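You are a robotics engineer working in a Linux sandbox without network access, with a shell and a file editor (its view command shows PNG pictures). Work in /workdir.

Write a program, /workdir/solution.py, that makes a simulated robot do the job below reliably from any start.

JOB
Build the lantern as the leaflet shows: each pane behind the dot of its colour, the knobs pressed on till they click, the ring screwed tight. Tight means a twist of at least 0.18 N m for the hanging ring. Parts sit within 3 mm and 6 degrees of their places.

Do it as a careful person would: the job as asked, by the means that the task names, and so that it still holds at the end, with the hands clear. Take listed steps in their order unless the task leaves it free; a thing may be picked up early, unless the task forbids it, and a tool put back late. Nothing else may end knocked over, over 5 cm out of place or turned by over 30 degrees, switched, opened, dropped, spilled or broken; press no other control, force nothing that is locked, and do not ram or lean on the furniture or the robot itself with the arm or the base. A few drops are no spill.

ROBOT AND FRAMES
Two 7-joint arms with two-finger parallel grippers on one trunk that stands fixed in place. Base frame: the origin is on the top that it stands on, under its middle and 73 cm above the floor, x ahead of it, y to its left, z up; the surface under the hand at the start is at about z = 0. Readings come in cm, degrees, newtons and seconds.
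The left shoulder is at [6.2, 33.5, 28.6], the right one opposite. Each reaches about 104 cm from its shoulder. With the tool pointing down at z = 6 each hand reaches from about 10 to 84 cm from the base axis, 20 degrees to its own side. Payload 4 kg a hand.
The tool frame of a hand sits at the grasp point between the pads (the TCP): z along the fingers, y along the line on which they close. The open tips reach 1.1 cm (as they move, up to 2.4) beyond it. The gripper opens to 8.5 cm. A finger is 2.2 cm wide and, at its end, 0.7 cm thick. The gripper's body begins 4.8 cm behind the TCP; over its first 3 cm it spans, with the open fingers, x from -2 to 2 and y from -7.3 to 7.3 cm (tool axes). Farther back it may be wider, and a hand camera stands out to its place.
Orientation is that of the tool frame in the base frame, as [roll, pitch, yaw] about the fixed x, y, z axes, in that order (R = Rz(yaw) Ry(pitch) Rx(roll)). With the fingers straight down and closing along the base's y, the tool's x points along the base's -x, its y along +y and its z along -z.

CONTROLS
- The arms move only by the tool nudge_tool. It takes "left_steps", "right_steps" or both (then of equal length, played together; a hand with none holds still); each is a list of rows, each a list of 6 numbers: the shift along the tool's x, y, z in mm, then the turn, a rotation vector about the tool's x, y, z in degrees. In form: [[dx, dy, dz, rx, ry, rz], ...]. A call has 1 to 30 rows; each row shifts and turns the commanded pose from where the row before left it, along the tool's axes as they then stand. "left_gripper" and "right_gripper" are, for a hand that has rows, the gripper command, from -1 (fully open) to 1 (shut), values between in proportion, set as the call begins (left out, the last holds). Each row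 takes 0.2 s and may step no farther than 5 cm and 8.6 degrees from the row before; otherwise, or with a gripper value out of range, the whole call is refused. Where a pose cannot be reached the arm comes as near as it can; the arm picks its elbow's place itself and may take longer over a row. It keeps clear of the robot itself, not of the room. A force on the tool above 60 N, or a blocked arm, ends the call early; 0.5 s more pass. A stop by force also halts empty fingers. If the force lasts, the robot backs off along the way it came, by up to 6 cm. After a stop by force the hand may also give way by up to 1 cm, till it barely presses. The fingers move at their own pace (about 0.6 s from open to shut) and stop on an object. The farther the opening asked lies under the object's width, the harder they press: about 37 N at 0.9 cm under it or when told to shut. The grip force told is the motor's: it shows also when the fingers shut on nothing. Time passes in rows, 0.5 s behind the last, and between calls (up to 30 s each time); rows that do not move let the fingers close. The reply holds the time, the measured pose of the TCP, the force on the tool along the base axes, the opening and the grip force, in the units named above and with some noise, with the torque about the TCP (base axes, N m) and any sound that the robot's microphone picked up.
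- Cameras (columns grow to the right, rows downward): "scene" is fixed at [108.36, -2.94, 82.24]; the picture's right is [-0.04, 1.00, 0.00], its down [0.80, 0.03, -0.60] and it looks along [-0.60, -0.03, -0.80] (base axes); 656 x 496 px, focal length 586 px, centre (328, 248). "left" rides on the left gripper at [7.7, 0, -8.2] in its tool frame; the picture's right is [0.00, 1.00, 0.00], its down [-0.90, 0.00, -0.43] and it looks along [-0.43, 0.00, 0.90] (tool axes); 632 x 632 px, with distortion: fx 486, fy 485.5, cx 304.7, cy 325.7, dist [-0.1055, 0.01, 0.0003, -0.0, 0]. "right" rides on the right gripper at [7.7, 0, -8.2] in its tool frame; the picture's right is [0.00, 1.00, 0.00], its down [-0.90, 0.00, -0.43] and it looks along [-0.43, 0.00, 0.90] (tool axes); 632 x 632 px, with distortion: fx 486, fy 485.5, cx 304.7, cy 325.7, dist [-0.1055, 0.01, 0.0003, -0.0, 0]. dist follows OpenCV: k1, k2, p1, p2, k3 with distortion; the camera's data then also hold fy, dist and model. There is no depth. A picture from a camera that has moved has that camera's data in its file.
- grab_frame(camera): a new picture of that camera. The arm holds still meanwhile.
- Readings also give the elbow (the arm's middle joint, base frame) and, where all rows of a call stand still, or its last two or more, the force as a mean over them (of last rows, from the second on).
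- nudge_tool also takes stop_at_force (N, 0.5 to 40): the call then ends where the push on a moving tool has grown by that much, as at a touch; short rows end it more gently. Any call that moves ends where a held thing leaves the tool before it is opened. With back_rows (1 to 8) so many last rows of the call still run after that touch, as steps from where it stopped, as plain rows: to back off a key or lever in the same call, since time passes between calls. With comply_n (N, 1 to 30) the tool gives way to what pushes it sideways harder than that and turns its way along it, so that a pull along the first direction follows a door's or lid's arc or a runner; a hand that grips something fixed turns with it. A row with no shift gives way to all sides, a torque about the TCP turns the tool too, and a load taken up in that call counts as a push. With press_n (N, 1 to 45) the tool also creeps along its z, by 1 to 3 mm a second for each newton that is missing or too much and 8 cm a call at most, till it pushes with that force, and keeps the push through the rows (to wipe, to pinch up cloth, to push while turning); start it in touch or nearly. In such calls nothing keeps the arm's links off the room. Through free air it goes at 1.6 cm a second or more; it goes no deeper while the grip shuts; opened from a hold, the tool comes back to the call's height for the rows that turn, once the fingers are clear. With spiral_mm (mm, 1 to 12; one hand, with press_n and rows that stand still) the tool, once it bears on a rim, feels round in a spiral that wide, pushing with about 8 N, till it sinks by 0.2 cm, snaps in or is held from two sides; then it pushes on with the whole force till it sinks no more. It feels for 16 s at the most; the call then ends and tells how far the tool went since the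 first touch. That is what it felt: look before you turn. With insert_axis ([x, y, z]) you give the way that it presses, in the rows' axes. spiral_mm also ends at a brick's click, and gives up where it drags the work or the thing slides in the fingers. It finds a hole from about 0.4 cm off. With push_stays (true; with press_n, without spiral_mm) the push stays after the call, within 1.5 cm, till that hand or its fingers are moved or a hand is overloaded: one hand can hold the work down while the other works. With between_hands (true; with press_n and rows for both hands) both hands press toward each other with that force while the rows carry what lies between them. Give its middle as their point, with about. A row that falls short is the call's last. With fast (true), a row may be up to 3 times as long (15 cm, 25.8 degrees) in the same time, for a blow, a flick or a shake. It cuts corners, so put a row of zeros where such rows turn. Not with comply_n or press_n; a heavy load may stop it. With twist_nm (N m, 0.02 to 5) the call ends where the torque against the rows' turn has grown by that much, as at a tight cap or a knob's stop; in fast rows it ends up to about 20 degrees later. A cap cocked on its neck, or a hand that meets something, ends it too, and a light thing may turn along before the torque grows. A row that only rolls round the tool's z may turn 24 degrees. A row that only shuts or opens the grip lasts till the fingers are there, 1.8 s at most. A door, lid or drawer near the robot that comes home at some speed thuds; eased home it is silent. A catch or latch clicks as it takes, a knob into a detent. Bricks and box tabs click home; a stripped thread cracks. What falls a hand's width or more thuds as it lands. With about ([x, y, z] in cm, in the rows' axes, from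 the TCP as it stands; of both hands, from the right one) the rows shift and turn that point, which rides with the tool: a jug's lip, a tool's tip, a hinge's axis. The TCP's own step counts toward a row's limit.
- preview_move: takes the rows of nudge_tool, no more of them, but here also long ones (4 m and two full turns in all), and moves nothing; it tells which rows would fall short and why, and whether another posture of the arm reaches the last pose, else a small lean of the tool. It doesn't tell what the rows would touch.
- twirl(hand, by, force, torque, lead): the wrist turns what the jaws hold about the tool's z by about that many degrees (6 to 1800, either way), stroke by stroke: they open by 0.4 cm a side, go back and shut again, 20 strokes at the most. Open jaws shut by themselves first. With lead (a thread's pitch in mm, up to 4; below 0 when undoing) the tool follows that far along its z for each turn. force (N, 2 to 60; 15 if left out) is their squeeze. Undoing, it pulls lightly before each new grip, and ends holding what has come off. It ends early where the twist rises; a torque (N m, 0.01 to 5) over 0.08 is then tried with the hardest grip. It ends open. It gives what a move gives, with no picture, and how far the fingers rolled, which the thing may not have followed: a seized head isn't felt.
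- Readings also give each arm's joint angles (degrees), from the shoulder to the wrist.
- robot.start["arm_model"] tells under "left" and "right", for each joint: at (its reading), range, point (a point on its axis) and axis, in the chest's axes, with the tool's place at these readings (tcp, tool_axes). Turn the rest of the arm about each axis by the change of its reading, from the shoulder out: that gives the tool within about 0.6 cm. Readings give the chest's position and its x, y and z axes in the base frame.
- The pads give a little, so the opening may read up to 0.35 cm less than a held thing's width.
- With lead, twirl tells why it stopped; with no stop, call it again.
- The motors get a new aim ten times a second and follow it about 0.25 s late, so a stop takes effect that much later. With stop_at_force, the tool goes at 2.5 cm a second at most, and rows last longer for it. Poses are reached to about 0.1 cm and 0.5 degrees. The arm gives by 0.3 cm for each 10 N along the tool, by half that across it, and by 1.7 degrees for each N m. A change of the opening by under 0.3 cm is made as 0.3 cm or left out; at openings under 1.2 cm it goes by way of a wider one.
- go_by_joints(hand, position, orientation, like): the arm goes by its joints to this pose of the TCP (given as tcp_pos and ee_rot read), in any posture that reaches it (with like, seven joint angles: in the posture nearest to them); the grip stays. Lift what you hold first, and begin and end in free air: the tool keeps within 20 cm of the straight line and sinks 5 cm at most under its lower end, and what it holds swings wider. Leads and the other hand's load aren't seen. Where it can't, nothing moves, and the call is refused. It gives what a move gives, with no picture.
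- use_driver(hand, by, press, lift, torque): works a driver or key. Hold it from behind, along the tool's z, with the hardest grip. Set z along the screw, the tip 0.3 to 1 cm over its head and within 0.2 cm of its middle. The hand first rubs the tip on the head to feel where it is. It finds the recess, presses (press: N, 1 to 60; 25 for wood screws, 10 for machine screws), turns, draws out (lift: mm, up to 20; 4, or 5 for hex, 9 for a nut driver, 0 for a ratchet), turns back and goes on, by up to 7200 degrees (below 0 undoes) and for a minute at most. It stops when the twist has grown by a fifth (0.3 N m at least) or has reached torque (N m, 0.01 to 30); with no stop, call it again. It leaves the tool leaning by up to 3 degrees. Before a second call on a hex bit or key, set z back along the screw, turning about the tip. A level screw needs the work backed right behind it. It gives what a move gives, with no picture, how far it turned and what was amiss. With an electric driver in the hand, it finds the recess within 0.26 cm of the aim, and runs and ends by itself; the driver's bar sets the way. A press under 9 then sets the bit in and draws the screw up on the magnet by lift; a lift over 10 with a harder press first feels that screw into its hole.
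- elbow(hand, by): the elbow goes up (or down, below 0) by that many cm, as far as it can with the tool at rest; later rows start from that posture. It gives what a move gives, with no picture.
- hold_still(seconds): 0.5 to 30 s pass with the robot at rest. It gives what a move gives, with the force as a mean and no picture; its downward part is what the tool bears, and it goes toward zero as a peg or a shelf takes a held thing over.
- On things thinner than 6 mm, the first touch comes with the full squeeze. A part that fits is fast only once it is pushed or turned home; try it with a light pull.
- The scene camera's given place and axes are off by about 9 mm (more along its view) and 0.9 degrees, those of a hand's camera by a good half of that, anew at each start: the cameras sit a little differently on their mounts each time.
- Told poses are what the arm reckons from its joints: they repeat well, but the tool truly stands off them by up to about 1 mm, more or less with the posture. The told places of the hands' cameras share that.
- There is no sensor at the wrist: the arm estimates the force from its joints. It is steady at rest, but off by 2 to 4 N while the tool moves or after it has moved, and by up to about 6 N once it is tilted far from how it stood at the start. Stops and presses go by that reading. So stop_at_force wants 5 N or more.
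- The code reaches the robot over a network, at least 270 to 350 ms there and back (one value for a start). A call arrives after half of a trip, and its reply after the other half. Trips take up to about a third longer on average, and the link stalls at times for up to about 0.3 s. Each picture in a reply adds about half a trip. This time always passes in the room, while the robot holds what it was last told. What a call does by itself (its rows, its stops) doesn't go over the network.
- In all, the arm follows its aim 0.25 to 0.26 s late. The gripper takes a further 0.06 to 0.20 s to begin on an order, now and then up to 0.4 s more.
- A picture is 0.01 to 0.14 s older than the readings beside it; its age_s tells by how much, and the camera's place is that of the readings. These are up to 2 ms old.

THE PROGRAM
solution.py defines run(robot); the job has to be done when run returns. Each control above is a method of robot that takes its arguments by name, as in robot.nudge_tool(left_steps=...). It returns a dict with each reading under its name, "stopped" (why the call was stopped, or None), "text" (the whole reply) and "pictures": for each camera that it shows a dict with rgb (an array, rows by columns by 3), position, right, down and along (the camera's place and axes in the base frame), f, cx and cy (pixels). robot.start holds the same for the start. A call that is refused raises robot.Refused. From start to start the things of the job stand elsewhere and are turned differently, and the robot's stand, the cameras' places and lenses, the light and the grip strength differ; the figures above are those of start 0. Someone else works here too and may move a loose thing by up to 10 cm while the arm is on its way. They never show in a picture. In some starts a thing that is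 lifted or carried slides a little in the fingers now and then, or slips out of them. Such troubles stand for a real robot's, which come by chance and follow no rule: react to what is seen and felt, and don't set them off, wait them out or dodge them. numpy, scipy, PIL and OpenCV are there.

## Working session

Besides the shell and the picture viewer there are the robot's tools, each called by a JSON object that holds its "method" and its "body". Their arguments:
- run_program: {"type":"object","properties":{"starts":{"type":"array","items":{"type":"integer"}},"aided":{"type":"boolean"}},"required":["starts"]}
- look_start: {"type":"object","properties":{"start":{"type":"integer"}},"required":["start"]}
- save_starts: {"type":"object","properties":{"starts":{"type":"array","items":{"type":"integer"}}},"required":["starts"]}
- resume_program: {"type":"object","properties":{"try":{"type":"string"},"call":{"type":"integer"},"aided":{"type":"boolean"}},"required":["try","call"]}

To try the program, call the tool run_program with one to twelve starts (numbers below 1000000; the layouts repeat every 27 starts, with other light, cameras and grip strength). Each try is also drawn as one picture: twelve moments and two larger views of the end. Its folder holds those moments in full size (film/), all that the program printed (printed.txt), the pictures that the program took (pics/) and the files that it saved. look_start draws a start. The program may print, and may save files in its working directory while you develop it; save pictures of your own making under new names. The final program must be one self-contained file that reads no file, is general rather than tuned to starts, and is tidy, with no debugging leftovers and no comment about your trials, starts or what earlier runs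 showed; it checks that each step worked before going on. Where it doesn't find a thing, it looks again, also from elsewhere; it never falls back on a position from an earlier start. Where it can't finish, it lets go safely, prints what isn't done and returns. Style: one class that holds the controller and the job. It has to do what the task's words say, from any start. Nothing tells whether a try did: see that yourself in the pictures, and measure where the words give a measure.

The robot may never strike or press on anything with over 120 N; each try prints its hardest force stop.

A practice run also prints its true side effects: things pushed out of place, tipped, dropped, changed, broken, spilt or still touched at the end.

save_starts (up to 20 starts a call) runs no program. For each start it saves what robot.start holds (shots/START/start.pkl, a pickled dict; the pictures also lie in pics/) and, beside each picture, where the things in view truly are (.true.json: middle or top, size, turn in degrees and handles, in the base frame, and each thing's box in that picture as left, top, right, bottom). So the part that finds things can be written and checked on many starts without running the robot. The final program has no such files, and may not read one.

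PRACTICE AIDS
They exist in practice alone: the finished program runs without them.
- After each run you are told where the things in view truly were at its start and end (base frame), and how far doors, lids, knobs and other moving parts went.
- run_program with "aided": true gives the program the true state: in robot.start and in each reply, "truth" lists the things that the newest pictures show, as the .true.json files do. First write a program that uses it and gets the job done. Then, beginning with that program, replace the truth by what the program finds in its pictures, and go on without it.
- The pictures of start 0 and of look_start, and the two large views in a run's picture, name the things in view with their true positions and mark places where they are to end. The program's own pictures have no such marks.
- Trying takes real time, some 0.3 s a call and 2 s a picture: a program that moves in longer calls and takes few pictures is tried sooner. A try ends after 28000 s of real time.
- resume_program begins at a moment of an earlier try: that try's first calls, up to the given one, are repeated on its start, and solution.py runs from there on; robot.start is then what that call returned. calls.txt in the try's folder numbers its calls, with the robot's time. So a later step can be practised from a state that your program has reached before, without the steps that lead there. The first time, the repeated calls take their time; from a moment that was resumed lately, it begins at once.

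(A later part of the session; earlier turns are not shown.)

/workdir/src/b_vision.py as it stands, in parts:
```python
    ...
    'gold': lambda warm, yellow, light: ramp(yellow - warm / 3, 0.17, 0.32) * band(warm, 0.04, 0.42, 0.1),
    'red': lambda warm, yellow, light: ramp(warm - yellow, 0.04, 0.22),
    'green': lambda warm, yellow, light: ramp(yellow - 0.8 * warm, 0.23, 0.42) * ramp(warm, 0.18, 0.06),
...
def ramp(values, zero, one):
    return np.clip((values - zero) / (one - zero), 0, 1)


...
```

```bash
cd /workdir && cat src/c_arm.py && cat dev/mk.py dev/debug.py dev/x1.py
```

```text
# ---------------------------------------------------------------- the arm

WRIST = 31.0
LOWEST_JOINTS = np.array([-165, -120, -170, 14, -170, 12, -165])
HIGHEST_JOINTS = np.array([165, 120, 170, 141, 170, 113, 165])


def read_arm(start, hand):
    """An arm's joint axes in the base frame."""
    told = start['arm_model'][hand]
    chest = pose_of(start['chest position'], *np.array(start['chest axes'], float)[1:])
    points = carry(chest, told['point'])
    return SimpleNamespace(
        at=told['at'], points=points, axes=[unit(chest[:3, :3] @ axis) for axis in told['axis']],
        shoulder=np.array([*points[0, :2], points[1, 2]]),
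        tool=chest @ pose_of(told['tcp'], *np.array(told['tool_axes'], float)[1:]))


def forward(arm, joints):
    """The tool's pose at these joint angles, with each joint's axis and a point on it."""
    pose, axes, points = np.eye(4), [], []
    for axis, point, at, joint in zip(arm.axes, arm.points, arm.at, joints):
        axes.append(pose[:3, :3] @ axis)
        points.append(carry(pose, point))
        step = turn(axis, joint - at)
        step[:3, 3] = point - step[:3, :3] @ point
        pose = pose @ step
    return pose @ arm.tool, np.array(axes), np.array(points)


def wrist_from_shoulder(arm, tool):
    return tool[:3, 3] - WRIST * tool[:3, 2] - arm.shoulder


def spare(joints):
    return np.minimum(joints - LOWEST_JOINTS, HIGHEST_JOINTS - joints)


def solve(arm, tool):
    """Joint angles with the elbow up that reach a tool pose, all but the last within limits; or None."""
    wrist = wrist_from_shoulder(arm, tool)
    if not 22 < np.linalg.norm(wrist) < 74:
        return None
    joints = np.array([np.sign(arm.axes[0][2]) * bearing(wrist), 30, 0, 80, 0, 70, 0])
    pose, axes, _ = forward(arm, joints)
    joints[6] = bearing(tool[:3, 0] @ pose[:3, :3]) * np.sign(axes[6] @ pose[:3, 2])
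    used = [0, 1, 3, 4, 5, 6]
    for _ in range(25):
        pose, axes, points = forward(arm, joints)
        offset, rotation = difference(pose, tool)
        error = np.concatenate([offset, 20 * np.radians(rotation)])
        if np.abs(error).max() < 0.05:
            joints = (joints + 180) % 360 - 180
            return joints if spare(joints)[:6].min() > 0 else None
        slopes = np.hstack([np.cross(axes, pose[:3, 3] - points), 20 * axes])[used]
        step = np.degrees(np.linalg.solve(slopes @ slopes.T + np.eye(6), slopes @ error))
        joints[used] += step * min(1, 30 / np.abs(step).max())
    return None


def strain(arm, tool):
    """How near to its limits the arm comes at a tool pose: 0 when at ease, infinite out of reach."""
    joints = solve(arm, tool)
    if joints is None or spare(joints).min() < 0:
        return math.inf
    return float(np.sum(ramp(spare(joints), 25, 0) ** 2))


def rows_between(start, goal, pace, swing=6.0):
    """Rows for nudge_tool that lead straight from one tool pose to another and come to rest there."""
    offset, rotation = difference(start, goal)
    count = math.ceil(max(np.linalg.norm(offset) / pace, np.linalg.norm(rotation) / swing, 1))
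    axes = [between(start, goal, i / count)[:3, :3] for i in range(count)]
    return [(np.concatenate([10 * offset @ a, rotation @ a]) / count).tolist() for a in axes] + [[0.0] * 6]


def gap(thing, pose, points):
    """The least distance, up to 3 cm, between a shape at a pose and some points."""
    local = carry(inverse(pose), points)
    near = np.all((local > thing.corners.min(axis=0) - 3) & (local < thing.corners.max(axis=0) + 3), axis=1)
    return float(depth_outside(thing.body, local[near]).min(initial=3.0))


def headroom(thing, pose, heights):
    """How far a shape at a pose stays above a height map."""
    points = carry(pose, np.vstack([thing.skin, thing.corners]))
    return float(np.min(points[:, 2] - heights[cells(points)]))


def backed(tool, length):
    return tool @ shift(-length * Z)


def raised(pose, height):
    return moved(pose, height * Z)


def stands(pose):
    return tilt(pose) < 40
"""mk.py [final] [-v] [-s statefile] [-e experiment.py]"""
import sys,glob,base64
a=sys.argv[1:]
src=''.join(open(f).read() for f in sorted(glob.glob('/workdir/src/*.py')))
if 'final' not in a:
    src+=open('/workdir/dev/debug.py').read()
    src+=f"VERBOSE = {'-v' in a}\n"
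    st=base64.b64encode(open(a[a.index('-s')+1],'rb').read()).decode() if '-s' in a else ''
    src+=f"STATE = {st!r}\n"
    if '-e' in a: src+=open(a[a.index('-e')+1]).read()
compile(src,'solution.py','exec')
open('/workdir/solution.py','w').write(src)


# ================================================================ DEV ONLY
import pickle, time, traceback, base64, zlib
KINDS = {k.name: k for k in [FRAME, CANDLESTICK, PAN, CANDLE, ROOF, KNOB, CROWN, HOOD, RING, *PANES.values()]}
def desc(T): return 'None' if T is None else f"({T[0,3]:.2f} {T[1,3]:.2f} {T[2,3]:.2f} tilt {tilt(T):.1f} yaw {bearing(T[:3,0]):.1f} ax {bearing(T[:3,2]):.0f})"
DBG = SimpleNamespace(n=0, depth=0, fits=[], views={}, b=None, t0=time.time(), quiet=0)
def say(*a): print(f'[{DBG.n}]' + ' ' * DBG.depth, *a, flush=True)
def pack_screens(ss): return [(s.name if hasattr(s, 'name') else None, p) for s, p in ss]
_fit = fit
def fit(views, kind, pose, slack, screens, axes=np.eye(3), reach=0.7):
    r = _fit(views, kind, pose, slack, screens, axes, reach)
    DBG.fits.append(dict(n=DBG.n, views=[(v.n, v.camera) for v in views], kind=kind.name, pose=pose, slack=slack, screens=pack_screens(screens), axes=axes, reach=reach, out=r[0], q=r[1]))
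    if not DBG.quiet:
        o, a = difference(pose, r[0])
        say(f'fit#{len(DBG.fits)-1} {kind.name} v{[v.n for v in views]} q {r[1]:.2f} d {(o @ axes).round(2)} {(a @ axes).round(1)} -> {desc(r[0])}')
    return r
class Spy:
    def __init__(s, robot): s.r = robot; s.start = robot.start; s.Refused = robot.Refused
    def __getattr__(s, k):
        def f(**a):
            r = getattr(s.r, k)(**a); DBG.n += 1
            b = DBG.b
            if k != 'grab_frame' and b.hand and (r['stopped'] or DBG.verbose):
                h = b.hand
                say(k, {x: y for x, y in a.items() if not x.endswith('steps') and x not in ('like', 'position', 'orientation')}, 't', r['time_s'], r[h + '_tcp_pos'], r[h + '_ee_rot'], 'F', r[h + '_ft_force'], 'T', r[h + '_wrist_torque'], 'w', r[h + '_grip_width'], (r['stopped'] or '')[:150])
            if k != 'grab_frame':
                extra = [l for l in r['text'].split('\n') if l and not l.startswith(('time_s', 'left_', 'right_', 'chest', 'stopped', 'truth'))]
                if extra: say('TEXT', ' | '.join(extra)[:400])
            return r
        return f
def _wrap(name, quiet=False):
    g = getattr(LanternBuilder, name)
    def f(self, *a, **k):
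        tag = ' '.join(x.kind.name for x in a if hasattr(x, 'kind'))
        if name == 'install': checkpoint(self, tag)
        t = time.process_time(); DBG.depth += 1; DBG.quiet += quiet
        try: r = g(self, *a, **k)
        finally: DBG.depth -= 1; DBG.quiet -= quiet
        x = ''
        if name in ('spot', 'sits'): x = f'{r} {desc(a[0].pose)} q {max([f["q"] for f in DBG.fits[-1 if name == "sits" else -10:] if f["kind"] == a[0].kind.name], default=0):.2f}'
        if name == 'plan': x = r and f'cost {r.cost:.2f} {r.hand} h {r.way.height} hold {r.hold[:3, 3].round(2)} axis {r.hold[:3, 2].round(2)}'
        if name == 'calibrate': x = f'{self.hand} {np.round(np.concatenate(difference(np.eye(4), self.mounts[self.hand])), 2)} {desc(self.frame.pose)}'
        if name == 'sight_frame': x = f'{desc(r[0])} {r[1]:.2f}'
        if name == 'slide_on': x = f'{r} short {(self.tool[:3, 3] - a[1][:3, 3]).round(2)}'
        if name == 'take': x = f'width {self.width} hold {self.load.hold[:3, 3].round(2)}'
        if name in ('track', 'check_hold'): x = r
        say(f'= {name} {tag} {x} [{time.process_time() - t:.1f}s cpu, sim {self.reading["time_s"]}, real {time.time() - DBG.t0:.0f}]')
        return r
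    setattr(LanternBuilder, name, f)
for _n in ('spot', 'calibrate', 'find_frame'): _wrap(_n, True)
for _n in ('plan', 'take', 'slide_on', 'sits', 'install', 'set_down', 'search', 'let_go', 'find_lantern', 'survey', 'aim'): _wrap(_n)
_look = LanternBuilder.look
def look(self, camera=None):
    v = _look(self, camera); v.n = DBG.n
    DBG.views[v.n] = {**{k: x for k, x in vars(v).items() if k not in ('rgb', 'maps', 'screens')}, 'tool': self.tool, 'width': self.width}
    return v
LanternBuilder.look = look
def state_of(b):
    def thing(p): return {**vars(p), 'kind': p.kind.name, 'seat': next((i for i, s in enumerate(SEATS) if s is p.seat), None)}
    d = {k: v for k, v in vars(b).items() if k not in ('robot', 'reading', 'frame', 'parts', 'load')}
    return dict(d=d, frame=thing(b.frame), parts=[thing(p) for p in b.parts], n=DBG.n)
def restore(b, st):
    def thing(d): return SimpleNamespace(**{**d, 'kind': KINDS[d['kind']], 'seat': None if d['seat'] is None else SEATS[d['seat']]})
    vars(b).update(st['d']); b.frame = thing(st['frame']); b.parts = [thing(p) for p in st['parts']]; b.load = None
def checkpoint(b, tag):
    say('CHECKPOINT', tag)
    open(f'state_{DBG.n}.z', 'wb').write(zlib.compress(pickle.dumps(state_of(b))))
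def run(robot):
    DBG.verbose = VERBOSE
    if STATE:
        st = pickle.loads(zlib.decompress(base64.b64decode(STATE)))
        b = LanternBuilder.__new__(LanternBuilder); b.robot, b.reading = Spy(robot), robot.start; restore(b, st); DBG.n = st['n']
        b.survey = lambda: None
    else:
        b = LanternBuilder(Spy(robot))
    DBG.b = b
    try:
        EXPERIMENT(b) if EXPERIMENT else b.run()
    except Exception:
        print(traceback.format_exc())
    finally:
        pickle.dump(dict(fits=DBG.fits, views=DBG.views, table=b.table), open('log.pkl', 'wb'))
EXPERIMENT = None
def EXPERIMENT(b):
    b.survey(); checkpoint(b,'end')
```

```bash
cd /workdir && head -c 29000 src/d_job.py
```

```text
# ---------------------------------------------------------------- the job

TOUCH = 7.0
SURE = 0.5
ATTEMPTS = 8
LEANS = (0, 15, -15, 30, -30, 45, -45, 60, -60)


class LanternBuilder:
    """Finds the parts, fits them in the leaflet's order and checks each one. A step that goes wrong
    raises RuntimeError and is begun again from a new look."""

    def __init__(self, robot):
        self.robot, self.reading = robot, robot.start
        self.arms = {hand: read_arm(robot.start, hand) for hand in HANDS}
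        self.mounts = {camera: np.eye(4) for camera in (*HANDS, 'scene')}
        self.gains = {camera: np.full(3, 1 / 160, np.float32) for camera in self.mounts}
        self.hand = None
        self.table = SimpleNamespace(heights=np.full(GRID.shape[:2], 26.0))
        self.lookouts = []
        self.frame = None
        self.parts, self.holders = [], []
        self.load = None

    # ------------------------------------------------------------ what is where

    @property
    def arm(self):
        return self.arms[self.hand]

    @property
    def tool(self):
        pose = shift(self.reading[f'{self.hand}_tcp_pos'])
        pose[:3, :3] = Rotation.from_euler('xyz', self.reading[f'{self.hand}_ee_rot'], degrees=True).as_matrix()
        return pose

    @property
    def width(self):
        return self.reading[f'{self.hand}_grip_width']

    @property
    def joints(self):
        return np.array(self.reading[f'{self.hand}_joint angles'])

    def fitted(self, kind=None):
        """The frame and the parts that sit in it, or those of one kind."""
        things = [self.frame] * bool(self.frame) + [part for part in self.parts if part.seat]
        return [thing for thing in things if kind is None or thing.kind is kind]

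    def screens(self, but=None):
        """The known things as (shape, pose) pairs."""
        if self.load:
            self.load.part.pose = self.tool @ self.load.hold
        things = [self.frame] * bool(self.frame) + self.parts
        return ([(thing.kind, thing.pose) for thing in things if thing is not but and thing.pose is not None]
                + [(HOLDER, pose) for pose in self.holders])

    def obstacles(self, but=None):
        """Points that cover the known things."""
        return np.vstack([np.zeros((0, 3))] + [carry(pose, thing.skin) for thing, pose in self.screens(but)])

    def lantern_top(self):
        return max((carry(thing.pose, thing.kind.corners)[:, 2].max() for thing in self.fitted()), default=PIN_TOP)

    def nearest_hands(self, point):
        return sorted(HANDS, key=lambda hand: np.linalg.norm(self.arms[hand].shoulder - point))

    # ------------------------------------------------------------ moving

    def call(self, control, **arguments):
        try:
            self.reading = getattr(self.robot, control)(**arguments)
        except self.robot.Refused as refusal:
            raise RuntimeError(f'a move was refused: {refusal}') from refusal
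        return self.reading['stopped']

    def play(self, rows, **options):
        """Plays rows with the working hand; returns why they stopped early, if they did."""
        for first in range(0, len(rows), 30):
            if self.call('nudge_tool', **{f'{self.hand}_steps': rows[first:first + 30]}, **options):
                break
        return self.reading['stopped']

    def feel(self, goal, force=TOUCH, pace=0.5):
        """Moves straight toward a pose until something resists; tells whether something did."""
        return bool(self.play(rows_between(self.tool, goal, pace), stop_at_force=force))

    def move(self, goal, guarded=False):
        """Moves straight to a pose where nothing should be in the way."""
        if self.feel(goal, 10, 1.5) if guarded else self.play(rows_between(self.tool, goal, 2.0)):
            raise RuntimeError(f'a move was cut short: {self.reading["stopped"]}')

    def settle(self, goal, point=(0, 0, 0)):
        """Corrects the tool's pose until a point of its frame is where a goal pose would have it."""
        for _ in range(4):
            miss = carry(goal, point) - carry(self.tool, point)
            if np.linalg.norm(miss[:2]) < 0.035 and abs(miss[2]) < 0.1:
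                return
            self.move(moved(self.tool, miss))

    def jaws(self, width):
        command = float(np.clip(1 - 2 * width / OPEN, -1, 1))
        self.play([[0.0] * 6] * 3, **{f'{self.hand}_gripper': command})

    def carried(self):
        """The hand and its load as (shape, pose in the tool frame) pairs."""
        return [(gripper(self.width), np.eye(4))] + ([(self.load.part.kind, self.load.hold)] if self.load else [])

    def way_up(self, arm, tool, height, shapes):
        """Two poses that take shapes from a tool pose up to a height: straight up as far as the arm
        goes, then in toward the shoulder. None if it cannot."""
        rise = max(0, height - min(carry(tool @ hold, thing.corners)[:, 2].min() for thing, hold in shapes))
        inward = -unit(wrist_from_shoulder(arm, tool) * [1, 1, 0])
        straight = (raised(tool, step) for step in np.linspace(rise, 0, math.ceil(rise / 2) + 1))
        pulled = (moved(tool, rise * Z + pull * inward) for pull in (0, 2, -2, 4, -4, 6, 8, 11, 14, 18, 23, 30))
        way = [next((pose for pose in poses if solve(arm, pose) is not None), None) for poses in (straight, pulled)]
        return None if way[1] is None else [tool if way[0] is None else way[0], way[1]]

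    def is_clear(self, poses, shapes, points, margin):
        return all(gap(thing, pose @ hold, points) > margin and headroom(thing, pose @ hold, self.table.heights) > margin
                   for pose in poses for thing, hold in shapes)

    def route(self, goal):
        """The lowest ways up from here and from a goal between which the joints can swing freely."""
        shapes, points = self.carried(), self.obstacles(self.load and self.load.part)
        for height in np.arange(self.lantern_top() + 3, 45, 4):
            up, down = (self.way_up(self.arm, pose, height, shapes) for pose in (self.tool, goal))
            if up and down:
                swing = np.linspace(solve(self.arm, up[1]), solve(self.arm, down[1]), 16)
                if self.is_clear([forward(self.arm, joints)[0] for joints in swing], shapes, points, 2.0):
                    return up, down
        raise RuntimeError('there is no free way for the arm')

    def travel(self, goal, stay_aloft=False):
        """Takes the hand over everything to a pose, or only to the top of the way down to it."""
        up, down = self.route(goal)
        for pose in up:
            if distance(self.tool, pose) > 0.5:
                self.move(pose)
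        rotation = Rotation.from_matrix(down[1][:3, :3]).as_euler('xyz', degrees=True)
        if self.call('go_by_joints', hand=self.hand, position=down[1][:3, 3].tolist(), orientation=rotation.tolist(),
                     like=solve(self.arm, down[1]).tolist()):
            raise RuntimeError(f'a swing was cut short: {self.reading["stopped"]}')
        for pose in [] if stay_aloft else [down[0], goal]:
            if distance(self.tool, pose) > 0.5:
                self.move(pose, guarded=True)

    def park(self):
        side = np.sign(self.arm.shoulder[1])
        place = self.arm.shoulder * [1, 1, 0] + 38 * heading(35 * side) + 40 * Z
        self.travel(pose_of(place, heading(35 * side - 90), -Z))

    def use(self, hand):
        """Makes this the working hand, with the other one out of its way."""
        if self.hand not in (hand, None):
            self.park()
        self.hand = hand

    # ------------------------------------------------------------ looking

    def look(self, camera=None):
        camera = camera or self.hand
        picture = self.robot.grab_frame(camera=camera)['pictures'][camera]
        colour = table_colour(picture['rgb'])
        if colour is not None:
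            self.gains[camera] = TABLE_TINT / colour
        told = pose_of(picture['position'], np.array(picture['down'], float), picture['along'])
        return SimpleNamespace(
            name=camera, rgb=picture['rgb'], gain=self.gains[camera], told=told, camera=told @ self.mounts[camera],
            focus=np.array([picture['f'], picture.get('fy', picture['f'])]), maps={},
            centre=np.array([picture['cx'], picture['cy']]), distortion=picture.get('dist', [0] * 5),
            screens=[(gripper(self.width).front, self.tool)] if camera == self.hand else [])

    def look_at(self, target, span, slope=75, side=None):
        """A picture of a point from about this far and this steeply, if possible looking toward side."""
        options, points = [], self.obstacles(self.load and self.load.part)
        for pitch, yaw in itertools.product((slope, slope - 15, slope + 15), range(0, 360, 20)):
            along = math.cos(math.radians(pitch)) * heading(yaw) - math.sin(math.radians(pitch)) * Z
            tool = pose_of(target - span * along, heading(yaw), along) @ inverse(CAMERA_MOUNT)
            if strain(self.arm, tool) < math.inf and self.is_clear([tool], self.carried(), points, 2.5):
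                swing = np.abs(solve(self.arm, tool) - self.joints).max()
                detour = swing if side is None else angle(heading(yaw), heading(side))
                options.append((abs(pitch - slope) / 20 + detour / 90 + strain(self.arm, tool), tool))
        if not options:
            return []
        self.travel(min(options, key=lambda option: option[0])[1])
        return [self.look()]

    def look_round(self, target, span, slope, sides):
        """Pictures of a point from several sides, counted from the shoulder's."""
        return [view for side in sides
                for view in self.look_at(target, span, slope, bearing(target - self.arm.shoulder) + side)]

    def look_over_table(self):
        """Pictures of the whole table from above."""
        views = []
        for point in sorted(self.lookouts, key=lambda p: (self.nearest_hands(p)[0] != self.hand, abs(p[1]), p[0])):
            self.use(self.nearest_hands(point)[0])
            views += self.look_at(point, 46, 85)
        return views

    def calibrate(self):
        """Finds how the working hand's camera sits on its mount, from pictures of the frame."""
        for _ in range(3):
            middle = self.frame.pose[:3, 3] + 7 * Z
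            views = (self.look_round(middle, 28, 85, (120,)) + self.look_round(middle, 36, 55, (60, 0, -60))
                     + self.look_round(middle, 27, 70, (-120, 180)))
            found = [(view, *self.sight_frame(view)) for view in views]
            found = [(view, pose) for view, pose, quality in found if quality > SURE]
            if len(found) < 4:
                self.find_frame(self.look_over_table())
                continue
            base = levelled(found[-1][1], 0)
            matches = [match_edges(view, FRAME, pose, 0.1, []) for view, pose in found]

            def errors(values):
                mount, pose = shift(values[:3]) @ turn(values[3:6]), moved(base, values[6:9], values[9:])
                return [misfit(match, pose, match.view.told @ mount) for match in matches]

            values = np.zeros(12)
            for scale in (50, 10, 3, 1.5):
                values = robust_fit(lambda v: np.concatenate(errors(v)), np.concatenate([m.weight for m in matches]),
                                    values, (0.6, 0.6, 0.6, 0.6, 0.6, 0.6, 2, 2, 0.03, 0.1, 0.1, 5), scale)
            self.frame.pose = levelled(moved(base, values[6:9], values[9:]), 0)
            if all(np.average(np.abs(e), weights=m.weight) < 2.0 for e, m in zip(errors(values), matches)):
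                self.mounts[self.hand] = shift(values[:3]) @ turn(values[3:6])
                return views
        raise RuntimeError(f'the {self.hand} camera could not be calibrated')

    def sight_frame(self, view):
        """The frame's pose as a single picture of a camera that may sit askew shows it."""
        grid = window(self.frame.pose[:3, 3], 15) if self.frame else GRID
        poses = guesses(layers([view], grid, []), grid, FRAME, self.table.top[cells(grid)], (0.0,))[:3]
        pose, quality = max((fit([view], FRAME, pose, (1, 1, 1, 1, 1, 5), []) for pose in poses),
                            key=lambda found: found[1], default=(None, 0.0))
        return (nearest_alike(FRAME, pose, self.frame.pose) if self.frame and quality else pose), quality

    def find_frame(self, views):
        self.frame = None
        pose, quality = max(map(self.sight_frame, views), key=lambda found: found[1], default=(None, 0.0))
        if quality < SURE:
            raise RuntimeError('the frame is nowhere to be seen')
        self.frame = SimpleNamespace(kind=FRAME, pose=levelled(pose, 0), seat=None)

    def spot(self, part, views, grid):
        """Looks for a loose part in pictures; tells whether it shows."""
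        region = (self.table.top & (self.table.heights < 2))[cells(grid)]
        pose, quality = detect(views, part.kind, grid, region, self.screens(part))
        part.sure = quality > SURE
        if part.sure:
            part.pose = pose
        return part.sure

    def survey(self):
        """Maps the table, calibrates both hand cameras and finds the frame and the parts."""
        for hand in HANDS:
            self.use(hand)
        self.park()
        views = [self.look('scene')]
        self.table.top = chart(views, []).top
        lattice = [np.array([x, y, 0.0]) for x in range(20, 90, 20) for y in range(-50, 50, 20)]
        self.lookouts = [point for point in lattice if self.table.top[cells(point)]]
        views += self.look_over_table()
        self.find_frame(views[1:])
        self.table = chart(views, self.screens())
        for hand in (self.hand, OTHER[self.hand]):
            self.use(hand)
            self.calibrate()
        for view in views:
            view.camera = view.told @ self.mounts[view.name]
        self.parts = [SimpleNamespace(kind=place.kind, pose=None, seat=None, sure=False, spoilt=[]) for place in SEATS]
        for part in sorted(self.parts, key=lambda part: -len(part.kind.skin)):
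            if self.spot(part, views[1:], GRID) and part.kind in PANES.values() and stands(part.pose):
                self.holders.append(part.pose)
        self.table = chart(views, self.screens())

    def search(self, part):
        """Finds a loose part: round its last place, then anywhere on the table."""
        if part.pose is not None:
            point = part.pose[:3, 3] * [1, 1, 0] + 3 * Z
            self.use(self.nearest_hands(point)[0])
            if self.spot(part, self.look_round(point, 32, 70, (0, 100, -100)), window(point, 20)):
                return
        if not self.spot(part, self.look_over_table(), GRID):
            raise RuntimeError('it is nowhere to be seen')

    def track(self, views):
        """Finds the lantern in pictures, also if it has been moved; tells whether it shows."""
        anchor = (self.fitted(ROOF) or [self.frame])[0]
        height = anchor.seat.pose[2, 3] if anchor.seat else 0.0
        slack = (1, 1, 0.1, 0.15, 0.15, 5)
        pose, quality = fit(views, anchor.kind, levelled(anchor.pose, height), slack, self.screens(anchor), reach=0.5)
        if quality < SURE:
            grid = window(anchor.pose[:3, 3], 25)
            screens = [(self.load.part.kind, self.load.part.pose)] if self.load else []
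            poses = guesses(layers(views, grid, screens), grid, anchor.kind, np.ones(grid.shape[:2]), (height,))
            for guess in poses[:4]:
                guess = nearest_alike(anchor.kind, guess, anchor.pose)
                motion = guess @ inverse(anchor.pose)
                along = [(thing.kind, motion @ thing.pose) for thing in self.fitted() if thing is not anchor]
                found = fit(views, anchor.kind, guess, slack, screens + along)
                pose, quality = max((pose, quality), found, key=lambda f: f[1])
        if quality > 0.35:
            motion = pose @ inverse(anchor.pose)
            for thing in self.fitted():
                thing.pose = motion @ thing.pose
        return quality > 0.35

    def find_lantern(self):
        for side in (0, 90, -90, 180):
            if self.track(self.look_round(self.frame.pose[:3, 3] + 10 * Z, 42, 75, (side,)) or [self.look()]):
                return
        raise RuntimeError('the lantern is nowhere to be seen')

    def check_hold(self, view):
        """Measures how the load sits in the fingers."""
        part, tool = self.load.part, self.tool
        screens = self.screens(part)
        firm = fit([view], part.kind, part.pose, (0.05, 0.08, 0.02, 0.4, 0.3, 0.3), screens, tool[:3, :3], 0.2)
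        loose = fit([view], part.kind, part.pose, (0.4, 0.1, 0.4, 1, 6, 1), screens, tool[:3, :3])
        pose, quality = loose if loose[1] > firm[1] + 0.15 else firm
        if quality > 0.3:
            self.load.hold = inverse(tool) @ pose
        return quality > 0.3

    # ------------------------------------------------------------ planning

    def grasps(self, part):
        """Ways to hold a part as it lies: (cost, grip, tool pose), the plainest first."""
        axis, upright, found = part.pose[:3, 2], stands(part.pose), []
        for rank, way in enumerate(part.kind.grips):
            if way.closing is not None:
                closings = [sign * part.pose[:3, :3] @ way.closing for sign in (1, -1)]
            elif upright:
                closings = [unit(np.cross(axis, heading(yaw))) for yaw in range(0, 360, 15)]
            else:
                closings = [sign * unit(np.cross(axis, Z)) for sign in (1, -1)]
            for closing, lean in itertools.product([c for c in closings if abs(c[2]) < 0.4], LEANS):
                at = pose_of(carry(part.pose, way.height * Z), closing, -axis if upright else -Z) @ turn(Y, lean)
                for aside, cover in itertools.product((0, 0.4, -0.4, 0.75, -0.75), (way.cover, min(way.cover / 2, 0.25))):
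                    cost = 0.5 * rank + abs(lean) / 30 + abs(aside) + 0.5 * (cover < way.cover)
                    found.append((cost, way, at @ shift([-aside, 0, cover - finger_reach(way.width)])))
        return sorted(found, key=lambda grasp: grasp[0])

    def pick_cost(self, arm, part, way, tool, points):
        """How awkward it is to take a part with the tool at a pose; infinite if that cannot be done."""
        tips = carry(tool, gripper(way.width).tips)
        lowest = carry(part.pose, part.kind.corners)[:, 2].min()
        above = carry(inverse(part.pose), tips)[:, 2] if stands(part.pose) else tips[:, 2] - lowest
        if above.min() < 0.05 or headroom(gripper(way.width), tool, self.table.heights) < 0.03:
            return math.inf
        wide = gripper(way.width + 1.6)
        room = min(gap(wide, pose, points) for pose in (tool, backed(tool, 2.5), backed(tool, 5), raised(tool, 4)))
        if room < 0.25 or gap(gripper(way.width + 0.4), tool, carry(part.pose, part.kind.skin)) < 0:
            return math.inf
        cost = max(strain(arm, pose) for pose in (tool, backed(tool, 5), raised(tool, 4)))
        if cost < math.inf:
            shapes = [(wide, np.eye(4)), (part.kind, inverse(tool) @ part.pose)]
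            up = self.way_up(arm, tool, self.lantern_top() + 3, shapes)
            if not up or not self.is_clear([between(*up, share) for share in (0.25, 0.5, 0.75)], shapes, points, 0.8):
                return math.inf
        repeats = sum(abs(tool[:3, 1] @ old[:3, 1]) > 0.8 and angle(tool[:3, 2], old[:3, 2]) < 10 for old in part.spoilt)
        return cost + float(ramp(room, 2.0, 0.0)) + 0.7 * repeats

    def placing(self, arm, part, hold, width, goals):
        """The best of the goals for a held part: (cost, goal, part's pose), or None."""
        points, wide, best = self.obstacles(part), gripper(width + 0.7), None
        for goal, yaw in itertools.product(goals, range(0, 360, part.kind.symmetry or 15)):
            pose = self.place_of(goal) @ turn(Z, yaw)
            tool = pose @ inverse(hold)
            if headroom(gripper(width), tool, self.table.heights) < 0.03:
                continue
            room = min(gap(wide, at, points) for at in (tool, raised(tool, 2), raised(tool, 5), backed(tool, 3)))
            cost = float(ramp(room, 1.5, 0.0)) if room > 0.08 else math.inf
            if cost < (best[0] if best else math.inf):
                cost += max(strain(arm, at) for at in (tool, raised(tool, self.hover_height(goal))))
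                if cost < (best[0] if best else math.inf):
                    best = cost, goal, pose
        return best

    def place_of(self, goal):
        """The base-frame pose of a seat in the lantern, or of a spot on the table."""
        if goal.host is None:
            return goal.pose
        host = self.fitted(goal.host)[0]
        return host.pose @ (inverse(host.seat.pose) if host.seat else np.eye(4)) @ goal.pose

    def hover_height(self, goal):
        return max(goal.depth + 2, self.lantern_top() + 1.2 - goal.pose[2, 3]) if goal.host else 5.0

    def plan(self, part, goals, hands):
        """The plainest way to take a part so that it can be put on one of the goals, or None."""
        points, placings = self.obstacles(part), {}
        for hand in hands:
            best = None
            for cost, way, tool in self.grasps(part):
                if best and cost > best.cost:
                    break
                cost += self.pick_cost(self.arms[hand], part, way, tool, points)
                if cost < (best.cost if best else math.inf):
                    hold = inverse(tool) @ part.pose
                    key = hand, (hold[:3, 0 if part.kind.symmetry else 2:].round(1) + 0).tobytes()
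                    if key not in placings:
                        placings[key] = self.placing(self.arms[hand], part, hold, way.width, goals)
                    if placings[key] and cost + placings[key][0] < (best.cost if best else math.inf):
                        best = SimpleNamespace(cost=cost + placings[key][0], hand=hand, way=way, hold=hold, goals=goals)
            if best:
                return best
        return None

    def free_spots(self, hand, part, pose):
        """Goals with this attitude and height on bare table within easy reach of a hand."""
        free = self.table.bare.copy()
        free[cells(self.obstacles(part))] = False
        room = ndimage.distance_transform_edt(free) * CELL
        reach = np.linalg.norm(GRID[..., :2] - self.arms[hand].shoulder[:2], axis=-1)
        merit = np.minimum(room, 9) - 0.2 * np.abs(reach - 50) - 100 * (room < 3.5)
        goals = []
        for _ in range(3):
            point = GRID[np.unravel_index(np.argmax(merit), merit.shape)]
            merit[np.linalg.norm(GRID - point, axis=-1) < 8] = -200
            goals.append(seat(None, part.kind, moved(pose, point - pose[:3, 3] * [1, 1, 0]), 0.0, None))
        return goals

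    # ------------------------------------------------------------ handling

    def take(self, part, plan):
        """Grasps a part after two more looks at it, and lifts it."""
        self.use(plan.hand)
        tool = part.pose @ inverse(plan.hold)
        self.travel(backed(tool, 5), stay_aloft=True)
        self.jaws(plan.way.width + 1.6)
        views = []
        for first in (True, False):
            views.append(self.look())
            pose, quality = fit_at_rest(views, part.kind, part.pose, self.screens(part))
            latest = agreement(views[-1:], part.kind, pose, self.screens(part), 0.2)
            if min(quality, latest) < 0.4 or distance(pose, part.pose) > 1.5:
                part.sure = False
                raise RuntimeError('it is not where it was seen before')
            part.pose = nearest_alike(part.kind, pose, part.pose)
            tool = part.pose @ inverse(plan.hold)
            self.move(backed(tool, 5 if first else 2), guarded=True)
        self.settle(backed(tool, 2), 2 * Z)
        part.spoilt.append(tool)
        if self.feel(tool):
            if distance(self.tool, tool) > 0.3:
                raise RuntimeError('the fingers met something')
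            self.move(raised(self.tool, 0.06))
        self.jaws(plan.way.width - 1.0)
        if abs(self.width - plan.way.width + 0.1) > 0.45:
            raise RuntimeError('the fingers missed it')
        part.spoilt.pop()
        hold = inverse(self.tool) @ part.pose
        hold[1, 3] -= carry(hold, plan.way.height * Z)[1]
        self.load = SimpleNamespace(part=part, hold=hold, width=plan.way.width, origin=part.pose)
        self.move(moved(self.tool, 3 * (part.pose[:3, 2] if stands(part.pose) else Z)), guarded=True)

    def release(self):
        """Opens the fingers a little and draws the hand back."""
        part, width = self.load.part, self.load.width
        part.pose, self.load = self.tool @ self.load.hold, None
        self.jaws(max(width + 0.7, 1.3))
        self.move(backed(self.tool, 3))

    def set_down(self, goals):
        """Puts the load on a spot of the table."""
        part = self.load.part
        best = self.placing(self.arm, part, self.load.hold, self.load.width, goals)
        if not best:
            raise RuntimeError('there is no room to put it down')
        self.travel(raised(best[2] @ inverse(self.load.hold), 3))
        self.check_hold(self.look())
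        self.move(raised(best[2] @ inverse(self.load.hold), 1), guarded=True)
        self.feel(raised(self.tool, -1.4), pace=0.2)
        self.release()

    def aim(self, goals):
        """Brings the load just over one of the seats; returns the seat and the tool's pose on it."""
        part = self.load.part
        for _ in range(4):
            best = self.placing(self.arm, part, self.load.hold, self.load.width, goals)
            if not best:
                raise RuntimeError('its seat cannot be reached')
            _, goal, pose = best
            spin, before = inverse(self.place_of(goal)) @ pose, self.frame.pose
            hover = raised(pose @ inverse(self.load.hold), self.hover_height(goal))
            views = []
            lookouts = [moved(hover, 4 * Z - back * hover[:3, 0]) for back in (6, 3, 0)]
            self.travel(next((at for at in lookouts if strain(self.arm, at) < math.inf), hover), stay_aloft=True)
            for height in (goal.depth + 1.0, goal.depth + 0.3):
                views.append(self.look())
                if not self.check_hold(views[-1]):
                    raise RuntimeError('it has left the fingers')
                if not self.track(views):
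                    self.find_lantern()
                    break
                if distance(before, self.frame.pose) > 1.5 or angle(before[:3, 0], self.frame.pose[:3, 0]) > 5:
                    break
                tool = self.place_of(goal) @ spin @ inverse(self.load.hold)
                if len(views) == 1:
                    self.move(raised(tool, self.hover_height(goal)), guarded=True)
                self.move(raised(tool, height), guarded=True)
            else:
                self.settle(raised(tool, goal.depth + 0.3), self.load.hold[:3, 3])
                return goal, tool
        raise RuntimeError('the lantern does not stay put')

    def slide_on(self, goal, tool):
        """Lowers the load onto its seat; tells whether it went all the way."""
        self.feel(moved(self.tool, (self.tool[2, 3] - tool[2, 3] + 0.4) * -Z), pace=0.25)
        return self.tool[2, 3] - tool[2, 3] < 0.35

    def sits(self, part, goal):
        """Looks whether a released part sits on its seat."""
        view = self.look()
        self.track([view])
        expected = nearest_alike(part.kind, self.place_of(goal), part.pose)
        pose, quality = fit([view], part.kind, expected, (0.2, 0.2, 0.05, 2, 2, 3), self.screens(part), reach=0.4)
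        part.pose = pose
        if quality > 0.3 and distance(pose, expected) < 0.3 and tilt(pose) < 5:
            part.seat, part.pose = goal, moved(expected, (pose[:3, 3] - expected[:3, 3]) * [1, 1, 0])
        return part.seat is goal

    def install(self, part, goals):
        """One try at taking a part and fitting it, or at turning it so that the next try can."""
        if not part.sure:
            self.search(part)
        hands = self.nearest_hands(part.pose[:3, 3])
        plan = self.plan(part, goals, hands[:1])
        if not plan:
            plan = self.plan(part, self.free_spots(hands[0], part, np.eye(4)), hands[:1])
            if not plan:
                raise RuntimeError('it cannot be grasped')
            self.take(part, plan)
            self.set_down(plan.goals)
            return
        self.take(part, plan)
        for _ in range(3):
            goal, tool = self.aim(goals)
            if self.slide_on(goal, tool):
                self.release()
                if not self.sits(part, goal):
                    part.sure = False
                    raise RuntimeError('it does not sit right')
                return
            self.move(raised(self.tool, 2))
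        raise RuntimeError('it does not go 
```

```bash
cd /workdir && tail -c +28900 src/d_job.py; cat tmp/off.py; cat tmp/t5.py; cat tmp/fits.py; ls runs | tail; ls
```

```text
       return
            self.move(raised(self.tool, 2))
        raise RuntimeError('it does not go onto its seat')

    def let_go(self):
        """Leaves the fingers empty: a part that is still in them goes back where it was taken."""
        if self.load:
            part = self.load.part
            if self.width > self.load.width - 0.5 and self.check_hold(self.look()):
                self.set_down([seat(None, part.kind, self.load.origin, 0.0, None)])
            else:
                self.load, part.sure = None, False
        else:
            self.jaws(self.width + 1.0)
            self.move(backed(self.tool, 3))

    def build(self):
        for step in sorted({place.step for place in SEATS}):
            while waiting := [part for part in self.parts if not part.seat and self.seats_for(part, step)]:
                part = min(waiting, key=self.turn_of)
                for attempt in range(ATTEMPTS):
                    try:
                        self.install(part, self.seats_for(part, step))
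                    except RuntimeError as trouble:
                        print(f'{part.kind.name}: {trouble}')
                        self.let_go()
                    if part.seat:
                        break
                else:
                    raise RuntimeError(f'the {part.kind.name} could not be fitted')

    def seats_for(self, part, step):
        taken = [id(other.seat) for other in self.parts]
        return [place for place in SEATS if place.step == step and place.kind is part.kind and id(place) not in taken]

    def turn_of(self, part):
        """Among the parts of one step, those that lie go first, then the nearest."""
        if part.pose is None:
            return True, math.inf
        return stands(part.pose), min(np.linalg.norm(arm.shoulder - part.pose[:3, 3]) for arm in self.arms.values())

    def run(self):
        try:
            self.survey()
            self.build()
        except RuntimeError as trouble:
            print(f'Stopped: {trouble}.')
        missing = [part.kind.name for part in self.parts if not part.seat] if self.parts else ['all parts']
        print(f'Not fitted: {", ".join(missing)}.' if missing else 'The lantern is built.')
        self.park()


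def run(robot):
    LanternBuilder(robot).run()
import sys,time,json,glob,os,pickle
src=''.join(open(f).read() for f in sorted(glob.glob('/workdir/src/*.py')))
exec(compile(src,'core','exec'))
np.set_printoptions(suppress=True,linewidth=200)
KINDS = {k.name: k for k in [FRAME, CANDLESTICK, PAN, CANDLE, ROOF, KNOB, CROWN, HOOD, RING, *PANES.values()]}
def mkview(path,cal=np.zeros(6),width=8.5):
    c=json.load(open(path.replace('.png','.json'))); rgb=cv2.imread(path)[:,:,::-1].copy()
    b=os.path.basename(path); hand='left' if 'left' in b else 'right' if 'right' in b else 'scene'
    told=pose_of(c['position'],np.array(c['down']),np.array(c['along']))
    tc=table_colour(rgb)
    if tc is None: tc=np.array([140,160,144],np.float32)
    return SimpleNamespace(name=hand,rgb=rgb,gain=TABLE_TINT/tc,told=told,camera=told@shift(cal[:3])@turn(cal[3:6]),focus=np.array([c['f'],c.get('fy',c['f'])]),centre=np.array([c['cx'],c['cy']]),distortion=c.get('dist',[0]*5),maps={},screens=[] if hand=='scene' else [(gripper(width).front,told@inverse(CAMERA_MOUNT))])
class Log:
    def __init__(s,run):
        s.dir=glob.glob(f'/workdir/runs/{run}*')[0]; s.d=pickle.load(open(glob.glob(s.dir+'/**/log.pkl',recursive=True)[0],'rb')); s.fits=s.d['fits']; s.table=s.d['table']
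        s.pics={int(os.path.basename(f).split('_')[0]):f for f in glob.glob(s.dir+'/pics/*.png') if not os.path.basename(f).startswith('000')}
        s.order=dict(zip(sorted(s.d['views']),sorted(s.pics)))
    def view(s,n,camera=None):
        d=dict(s.d['views'][n]); v=SimpleNamespace(**d,rgb=cv2.imread(s.pics[s.order[n]])[:,:,::-1].copy(),maps={})
        v.screens=[] if v.name=='scene' else [(gripper(v.width).front,v.tool)]
        if camera is not None: v.camera=camera
        return v
    def fit(s,i):
        f=SimpleNamespace(**s.fits[i]); f.views=[s.view(n,c) for n,c in f.views]; f.kind=KINDS[f.kind]; f.screens=[(KINDS[k],p) for k,p in f.screens if k]; return f
    def state(s,n):
        import zlib; return pickle.loads(zlib.decompress(open(glob.glob(s.dir+f'/**/state_{n}.z',recursive=True)[0],'rb').read()))
def draw(view,items,screens=[],sc=1,crop=None,mat=None,tag=None):
    im=view.rgb[:,:,::-1].copy() if mat is None else cv2.cvtColor((likeness(view,mat)*255).astype(np.uint8),cv2.COLOR_GRAY2BGR)
    x0=y0=0
    if crop:
        c=to_pixels(view,project(view,carry(items[0][1],items[0][0].points)))
        if crop=='auto': crop=int(np.clip((c.max(0)-c.min(0)).max()*1.3+20,60,632)); sc=sc/crop
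        c=(c.min(0)+c.max(0))/2
        x0,y0=np.clip(c-crop/2,0,632-crop).astype(int); im=im[y0:y0+crop,x0:x0+crop]
    im=cv2.resize(im,None,fx=sc,fy=sc,interpolation=cv2.INTER_CUBIC)
    for kind,pose in items:
        m=match_edges(view,kind,pose,.12,[x for x in screens if x[1] is not pose]); px=to_pixels(view,project(view,carry(pose,m.points)))
        for p,w in zip(px,m.borne):
            cv2.circle(im,tuple((((p-[x0,y0]+.5)*sc-.5)*8).astype(int)),8 if sc>1.2 else 4,(255,255,0) if w>.5 else (255,0,255),-1,cv2.LINE_AA,3)
    if tag: cv2.putText(im,str(tag),(3,14),0,.5,(0,0,255),1)
    return im
def grid(ims,cols,f='/workdir/tmp/s.png'):
    ims=list(ims); H=max(i.shape[0] for i in ims); W=max(i.shape[1] for i in ims)
    ims=[np.pad(i,((0,H-i.shape[0]+2),(0,W-i.shape[1]+2),(0,0))) for i in ims]
    while len(ims)%cols: ims.append(ims[0]*0)
    cv2.imwrite(f,np.vstack([np.hstack(ims[i:i+cols]) for i in range(0,len(ims),cols)]))
def desc(T): return 'None' if T is None else f"{T[:3,3].round(2)} tilt {tilt(T):.1f} yaw {bearing(T[:3,0]):.1f} ax {bearing(T[:3,2]):.0f}"
def chart_im(t):
    im=np.zeros(GRID.shape[:2]+(3,),np.uint8); im[t.top]=(90,90,90); im[t.bare]=(120,200,120); im[t.heights>.5]=(40,80,140); im[t.heights>11]=(0,140,255); im[t.heights>20]=(255,255,255); return im
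if os.path.exists('/workdir/tmp/s.png'): os.remove('/workdir/tmp/s.png')
exec(open('/workdir/tmp/off.py').read())
ims=[]
for run,n,show in (('010_start0',63,(9,17,30)),('010_start2',60,(14,20,33))):
    L=Log(run); st=L.state(n)
    b=LanternBuilder.__new__(LanternBuilder); vars(b).update(st['d']); b.load=None; b.holders=[]; b.parts=[]
    b.frame=SimpleNamespace(kind=FRAME,pose=st['frame']['pose'],seat=None)
    views=[L.view(k) for k in sorted(L.d['views'])[:-12]]
    for v in views: v.camera=v.told@b.mounts[v.name]
    b.table=chart(views,b.screens())
    b.parts = [SimpleNamespace(kind=place.kind, pose=None, seat=None, sure=False, spoilt=[]) for place in SEATS]
    for part in sorted(b.parts, key=lambda part: -len(part.kind.skin)):
        t=time.time(); region = (b.table.top & (b.table.heights < 2))
        part.pose,q=detect(views[1:],part.kind,GRID,region,b.screens(part)); print(part.kind.name,desc(part.pose),'%.2f %.1fs'%(q,time.time()-t))
        if 'pane' in part.kind.name: b.holders.append(part.pose)
    ims+=[draw(v,[(p.kind,p.pose) for p in b.parts],b.screens()) for v in views if v.n in show]
grid(ims,3)
"fits.py run size cols i[:mat] ..."
exec(open('/workdir/tmp/off.py').read())
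L=Log(sys.argv[1]); ims=[]
for a in sys.argv[4:]:
    i,_,mat=a.partition(':'); f=L.fit(int(i))
    for v in f.views[-2:]: ims.append(draw(v,[(f.kind,f.out)],f.screens,int(sys.argv[2]),'auto',mat or None,f'#{i} v{v.n} {f.kind.name} {f.q:.2f}'))
grid(ims,int(sys.argv[3]))
004_start0
005_start0
006_start24
007_start0
008_start0
008_start3
009_start0
009_start3
010_start0
010_start2
dev
pics
runs
shots
solution.py
src
start0
tmp
```

View /workdir/start0/pics/000_scene.png

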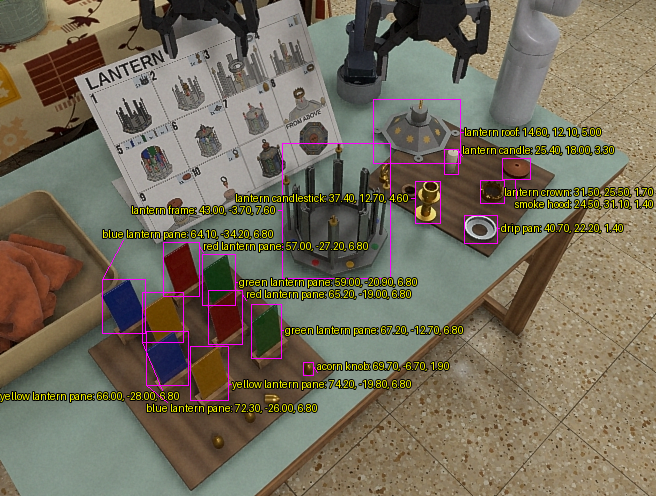

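```bash
cd /workdir && python - <<'E'
import re
p='src/b_vision.py'; s=open(p).read()
s=s.replace("'red': lambda warm, yellow, light: ramp(warm - yellow, 0.04, 0.22),","'red': lambda warm, yellow, light: ramp(warm - yellow, 0.04, 0.22) * ramp(warm, 0.12, 0.25),")
open(p,'w').write(s)
E
python tmp/t5.py; cat tmp/t4.py
```

```text
roof [14.6  12.07  0.81] tilt 0.0 yaw 45.5 ax 149 0.81 4.1s
candlestick [37.33 12.65  0.78] tilt 0.0 yaw -4.1 ax 113 0.97 3.0s
drip pan [40.71 22.21  0.77] tilt 0.0 yaw 0.8 ax -118 0.98 1.7s
red pane [ 65.18 -18.99   0.82] tilt 0.0 yaw 134.3 ax -139 0.64 2.9s
yellow pane [ 66.01 -28.04   0.78] tilt 0.0 yaw 135.2 ax -144 0.59 3.1s
green pane [ 58.99 -20.97   0.79] tilt 0.0 yaw 135.6 ax -110 0.58 3.5s
blue pane [ 64.03 -34.23   0.8 ] tilt 0.0 yaw 135.0 ax 34 0.59 3.5s
red pane [ 56.98 -27.15   0.8 ] tilt 0.0 yaw 135.0 ax 6 0.63 3.5s
yellow pane [ 74.16 -19.81   0.8 ] tilt 0.0 yaw 134.8 ax -129 0.59 3.4s
green pane [ 67.21 -12.82   0.8 ] tilt 0.0 yaw 133.6 ax 66 0.53 3.6s
blue pane [ 72.24 -26.06   0.78] tilt 0.0 yaw 134.9 ax 16 0.57 3.4s
crown [31.4  25.49  0.84] tilt 0.0 yaw 11.8 ax -98 0.94 3.2s
smoke hood [24.52 31.12  0.83] tilt 0.0 yaw -7.4 ax -67 0.94 2.2s
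candle [25.39 18.03  0.82] tilt 0.0 yaw -14.6 ax 10 0.86 2.8s
ring [28.79  5.16  0.77] tilt 0.0 yaw 144.0 ax 43 0.86 4.1s
knob [ 74.77 -12.54   1.43] tilt 89.0 yaw -178.8 ax 91 0.91 2.6s
knob [69.64 -6.71  0.79] tilt 0.0 yaw 12.7 ax 130 0.90 3.0s
knob [ 77.43 -14.51   0.8 ] tilt 0.0 yaw -4.4 ax 169 0.88 2.9s
knob [ 81.3  -18.41   0.8 ] tilt 0.0 yaw -15.2 ax 128 0.87 2.7s
roof [38.9  33.38  0.73] tilt 5.5 yaw 37.7 ax 103 0.80 3.5s
candlestick [32.93  6.35  1.76] tilt 89.3 yaw 0.1 ax -90 0.89 2.6s
drip pan [57.73 11.81  0.79] tilt 0.0 yaw -3.9 ax 57 0.97 1.6s
red pane [ 36.13 -34.43   0.8 ] tilt 0.0 yaw 90.7 ax -7 0.65 2.9s
yellow pane [ 41.92 -41.44   0.77] tilt 0.0 yaw 90.0 ax 172 0.68 2.8s
green pane [ 41.9  -31.42   0.77] tilt 0.0 yaw 90.6 ax 177 0.69 3.2s
blue pane [ 36.12 -44.45   0.81] tilt 0.0 yaw 90.0 ax 131 0.63 3.2s
red pane [ 47.73 -34.41   0.83] tilt 0.0 yaw 90.0 ax 0 0.69 3.2s
yellow pane [ 53.5  -41.45   0.79] tilt 0.0 yaw 89.8 ax -147 0.52 3.1s
green pane [ 53.48 -31.37   0.79] tilt 0.0 yaw 89.9 ax -20 0.58 3.3s
blue pane [ 47.72 -44.42   0.79] tilt 0.0 yaw 89.4 ax -12 0.60 3.3s
crown [37.54 17.33  0.83] tilt 0.0 yaw 3.8 ax -22 0.86 3.2s
smoke hood [55.63 31.65  0.8 ] tilt 0.0 yaw -2.5 ax -145 0.92 2.1s
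candle [44.72 13.84  0.81] tilt 0.0 yaw -19.2 ax -20 0.78 2.6s
ring [36.9  11.2   0.77] tilt 0.0 yaw 89.6 ax -152 0.81 3.9s
knob [ 60.64 -28.99   1.35] tilt 85.7 yaw 39.3 ax -51 0.93 2.4s
knob [ 59.52 -39.91   0.81] tilt 0.0 yaw 5.8 ax -46 0.91 2.5s
knob [ 59.52 -34.42   0.8 ] tilt 0.0 yaw 41.9 ax 70 0.90 2.3s
knob [ 59.53 -45.41   0.8 ] tilt 0.0 yaw 0.6 ax 70 0.86 2.4s
exec(open('/workdir/tmp/off.py').read())
def feats(v):
    r,g,b=cv2.split(cv2.GaussianBlur(v.rgb.astype(np.float32),(3,3),.6)*v.gain); top=np.maximum(np.maximum(r,g),b)+.04
    return np.dstack([(r-g)/top,(g-b)/top,g])
pl=np.full((2,700,700,3),255,np.uint8)
col={'red':(0,0,255),'yellow':(0,200,230),'green':(0,160,0),'blue':(255,0,0),'drip':(120,120,120),'candle':(255,200,255),'roof':(60,60,60),'wood':(30,70,120),'table':(200,255,200),'candlestick':(0,130,255),'smoke':(150,0,150)}
for k,(run,s,n) in enumerate((('010_start0',0,63),('010_start2',2,60))):
    L=Log(run); st=L.state(n); tr=json.load(open(f'/workdir/shots/{s}/pics/000_scene.true.json'))['things']
    items=[(KINDS[t['name'].replace('lantern ','')],shift([*t['centre'][:2],.8])@turn(Z,t['yaw'])) for t in tr if 'pan' in t['name']]
    items+=[(KINDS[p['kind']],p['pose']) for p in st['parts'] if p['kind'] in('candle','roof','candlestick','smoke hood')]
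    acc={}
    for vn in sorted(L.d['views'])[1:]:
        v=L.view(vn); v.camera=v.told@st['d']['mounts'][v.name]; F=feats(v)
        for kind,pose in items:
            m=uncovered(v,[x for x in items if x[1] is not pose]+[(FRAME,st['frame']['pose'])])
            pts=np.array([p for mat,p in kind.core if kind is not ROOF or mat=='steel']); px=to_pixels(v,project(v,carry(pose,pts)))[None]
            if 'pane' in kind.name and abs(unit(v.camera[:3,3]-carry(pose,6*Z))@pose[:3,1])<.08: continue
            ok=sample(m,px)[0]>.9; acc.setdefault(kind.name.split()[0],[]).extend(sample(F,px)[0][ok])
        m=uncovered(v,items+[(FRAME,st['frame']['pose'])])
        for name,mask in (('wood',(L.table.heights>.5)&(L.table.heights<1)),('table',cv2.erode(L.table.bare.astype(np.uint8),disc(3))>0)):
            pts=GRID[mask][::301 if name=='table' else 97]; pts=pts[np.linalg.norm(pts-st['frame']['pose'][:3,3],axis=1)<28]; px=to_pixels(v,project(v,pts))[None]; ok=sample(m,px)[0]>.9; acc.setdefault(name,[]).extend(sample(F,px)[0][ok])
    for name,a in acc.items():
        a=np.array(a); print(s,name,len(a),*[np.percentile(a[:,i],[5,25,50,75,95]).round(2) for i in range(3)])
        for w,y,l in a: cv2.circle(pl[k],(int(350+w*400),int(350-y*400)),1,col[name],-1)
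    for t in np.arange(-.8,.81,.2): cv2.line(pl[k],(int(350+t*400),0),(int(350+t*400),700),(200,200,200) if abs(t)>.01 else 0); cv2.line(pl[k],(0,int(350+t*400)),(700,int(350+t*400)),(200,200,200) if abs(t)>.01 else 0)
grid(pl,2)
```

```bash
cd /workdir && python dev/mk.py -v
```

```text
(no output)
```

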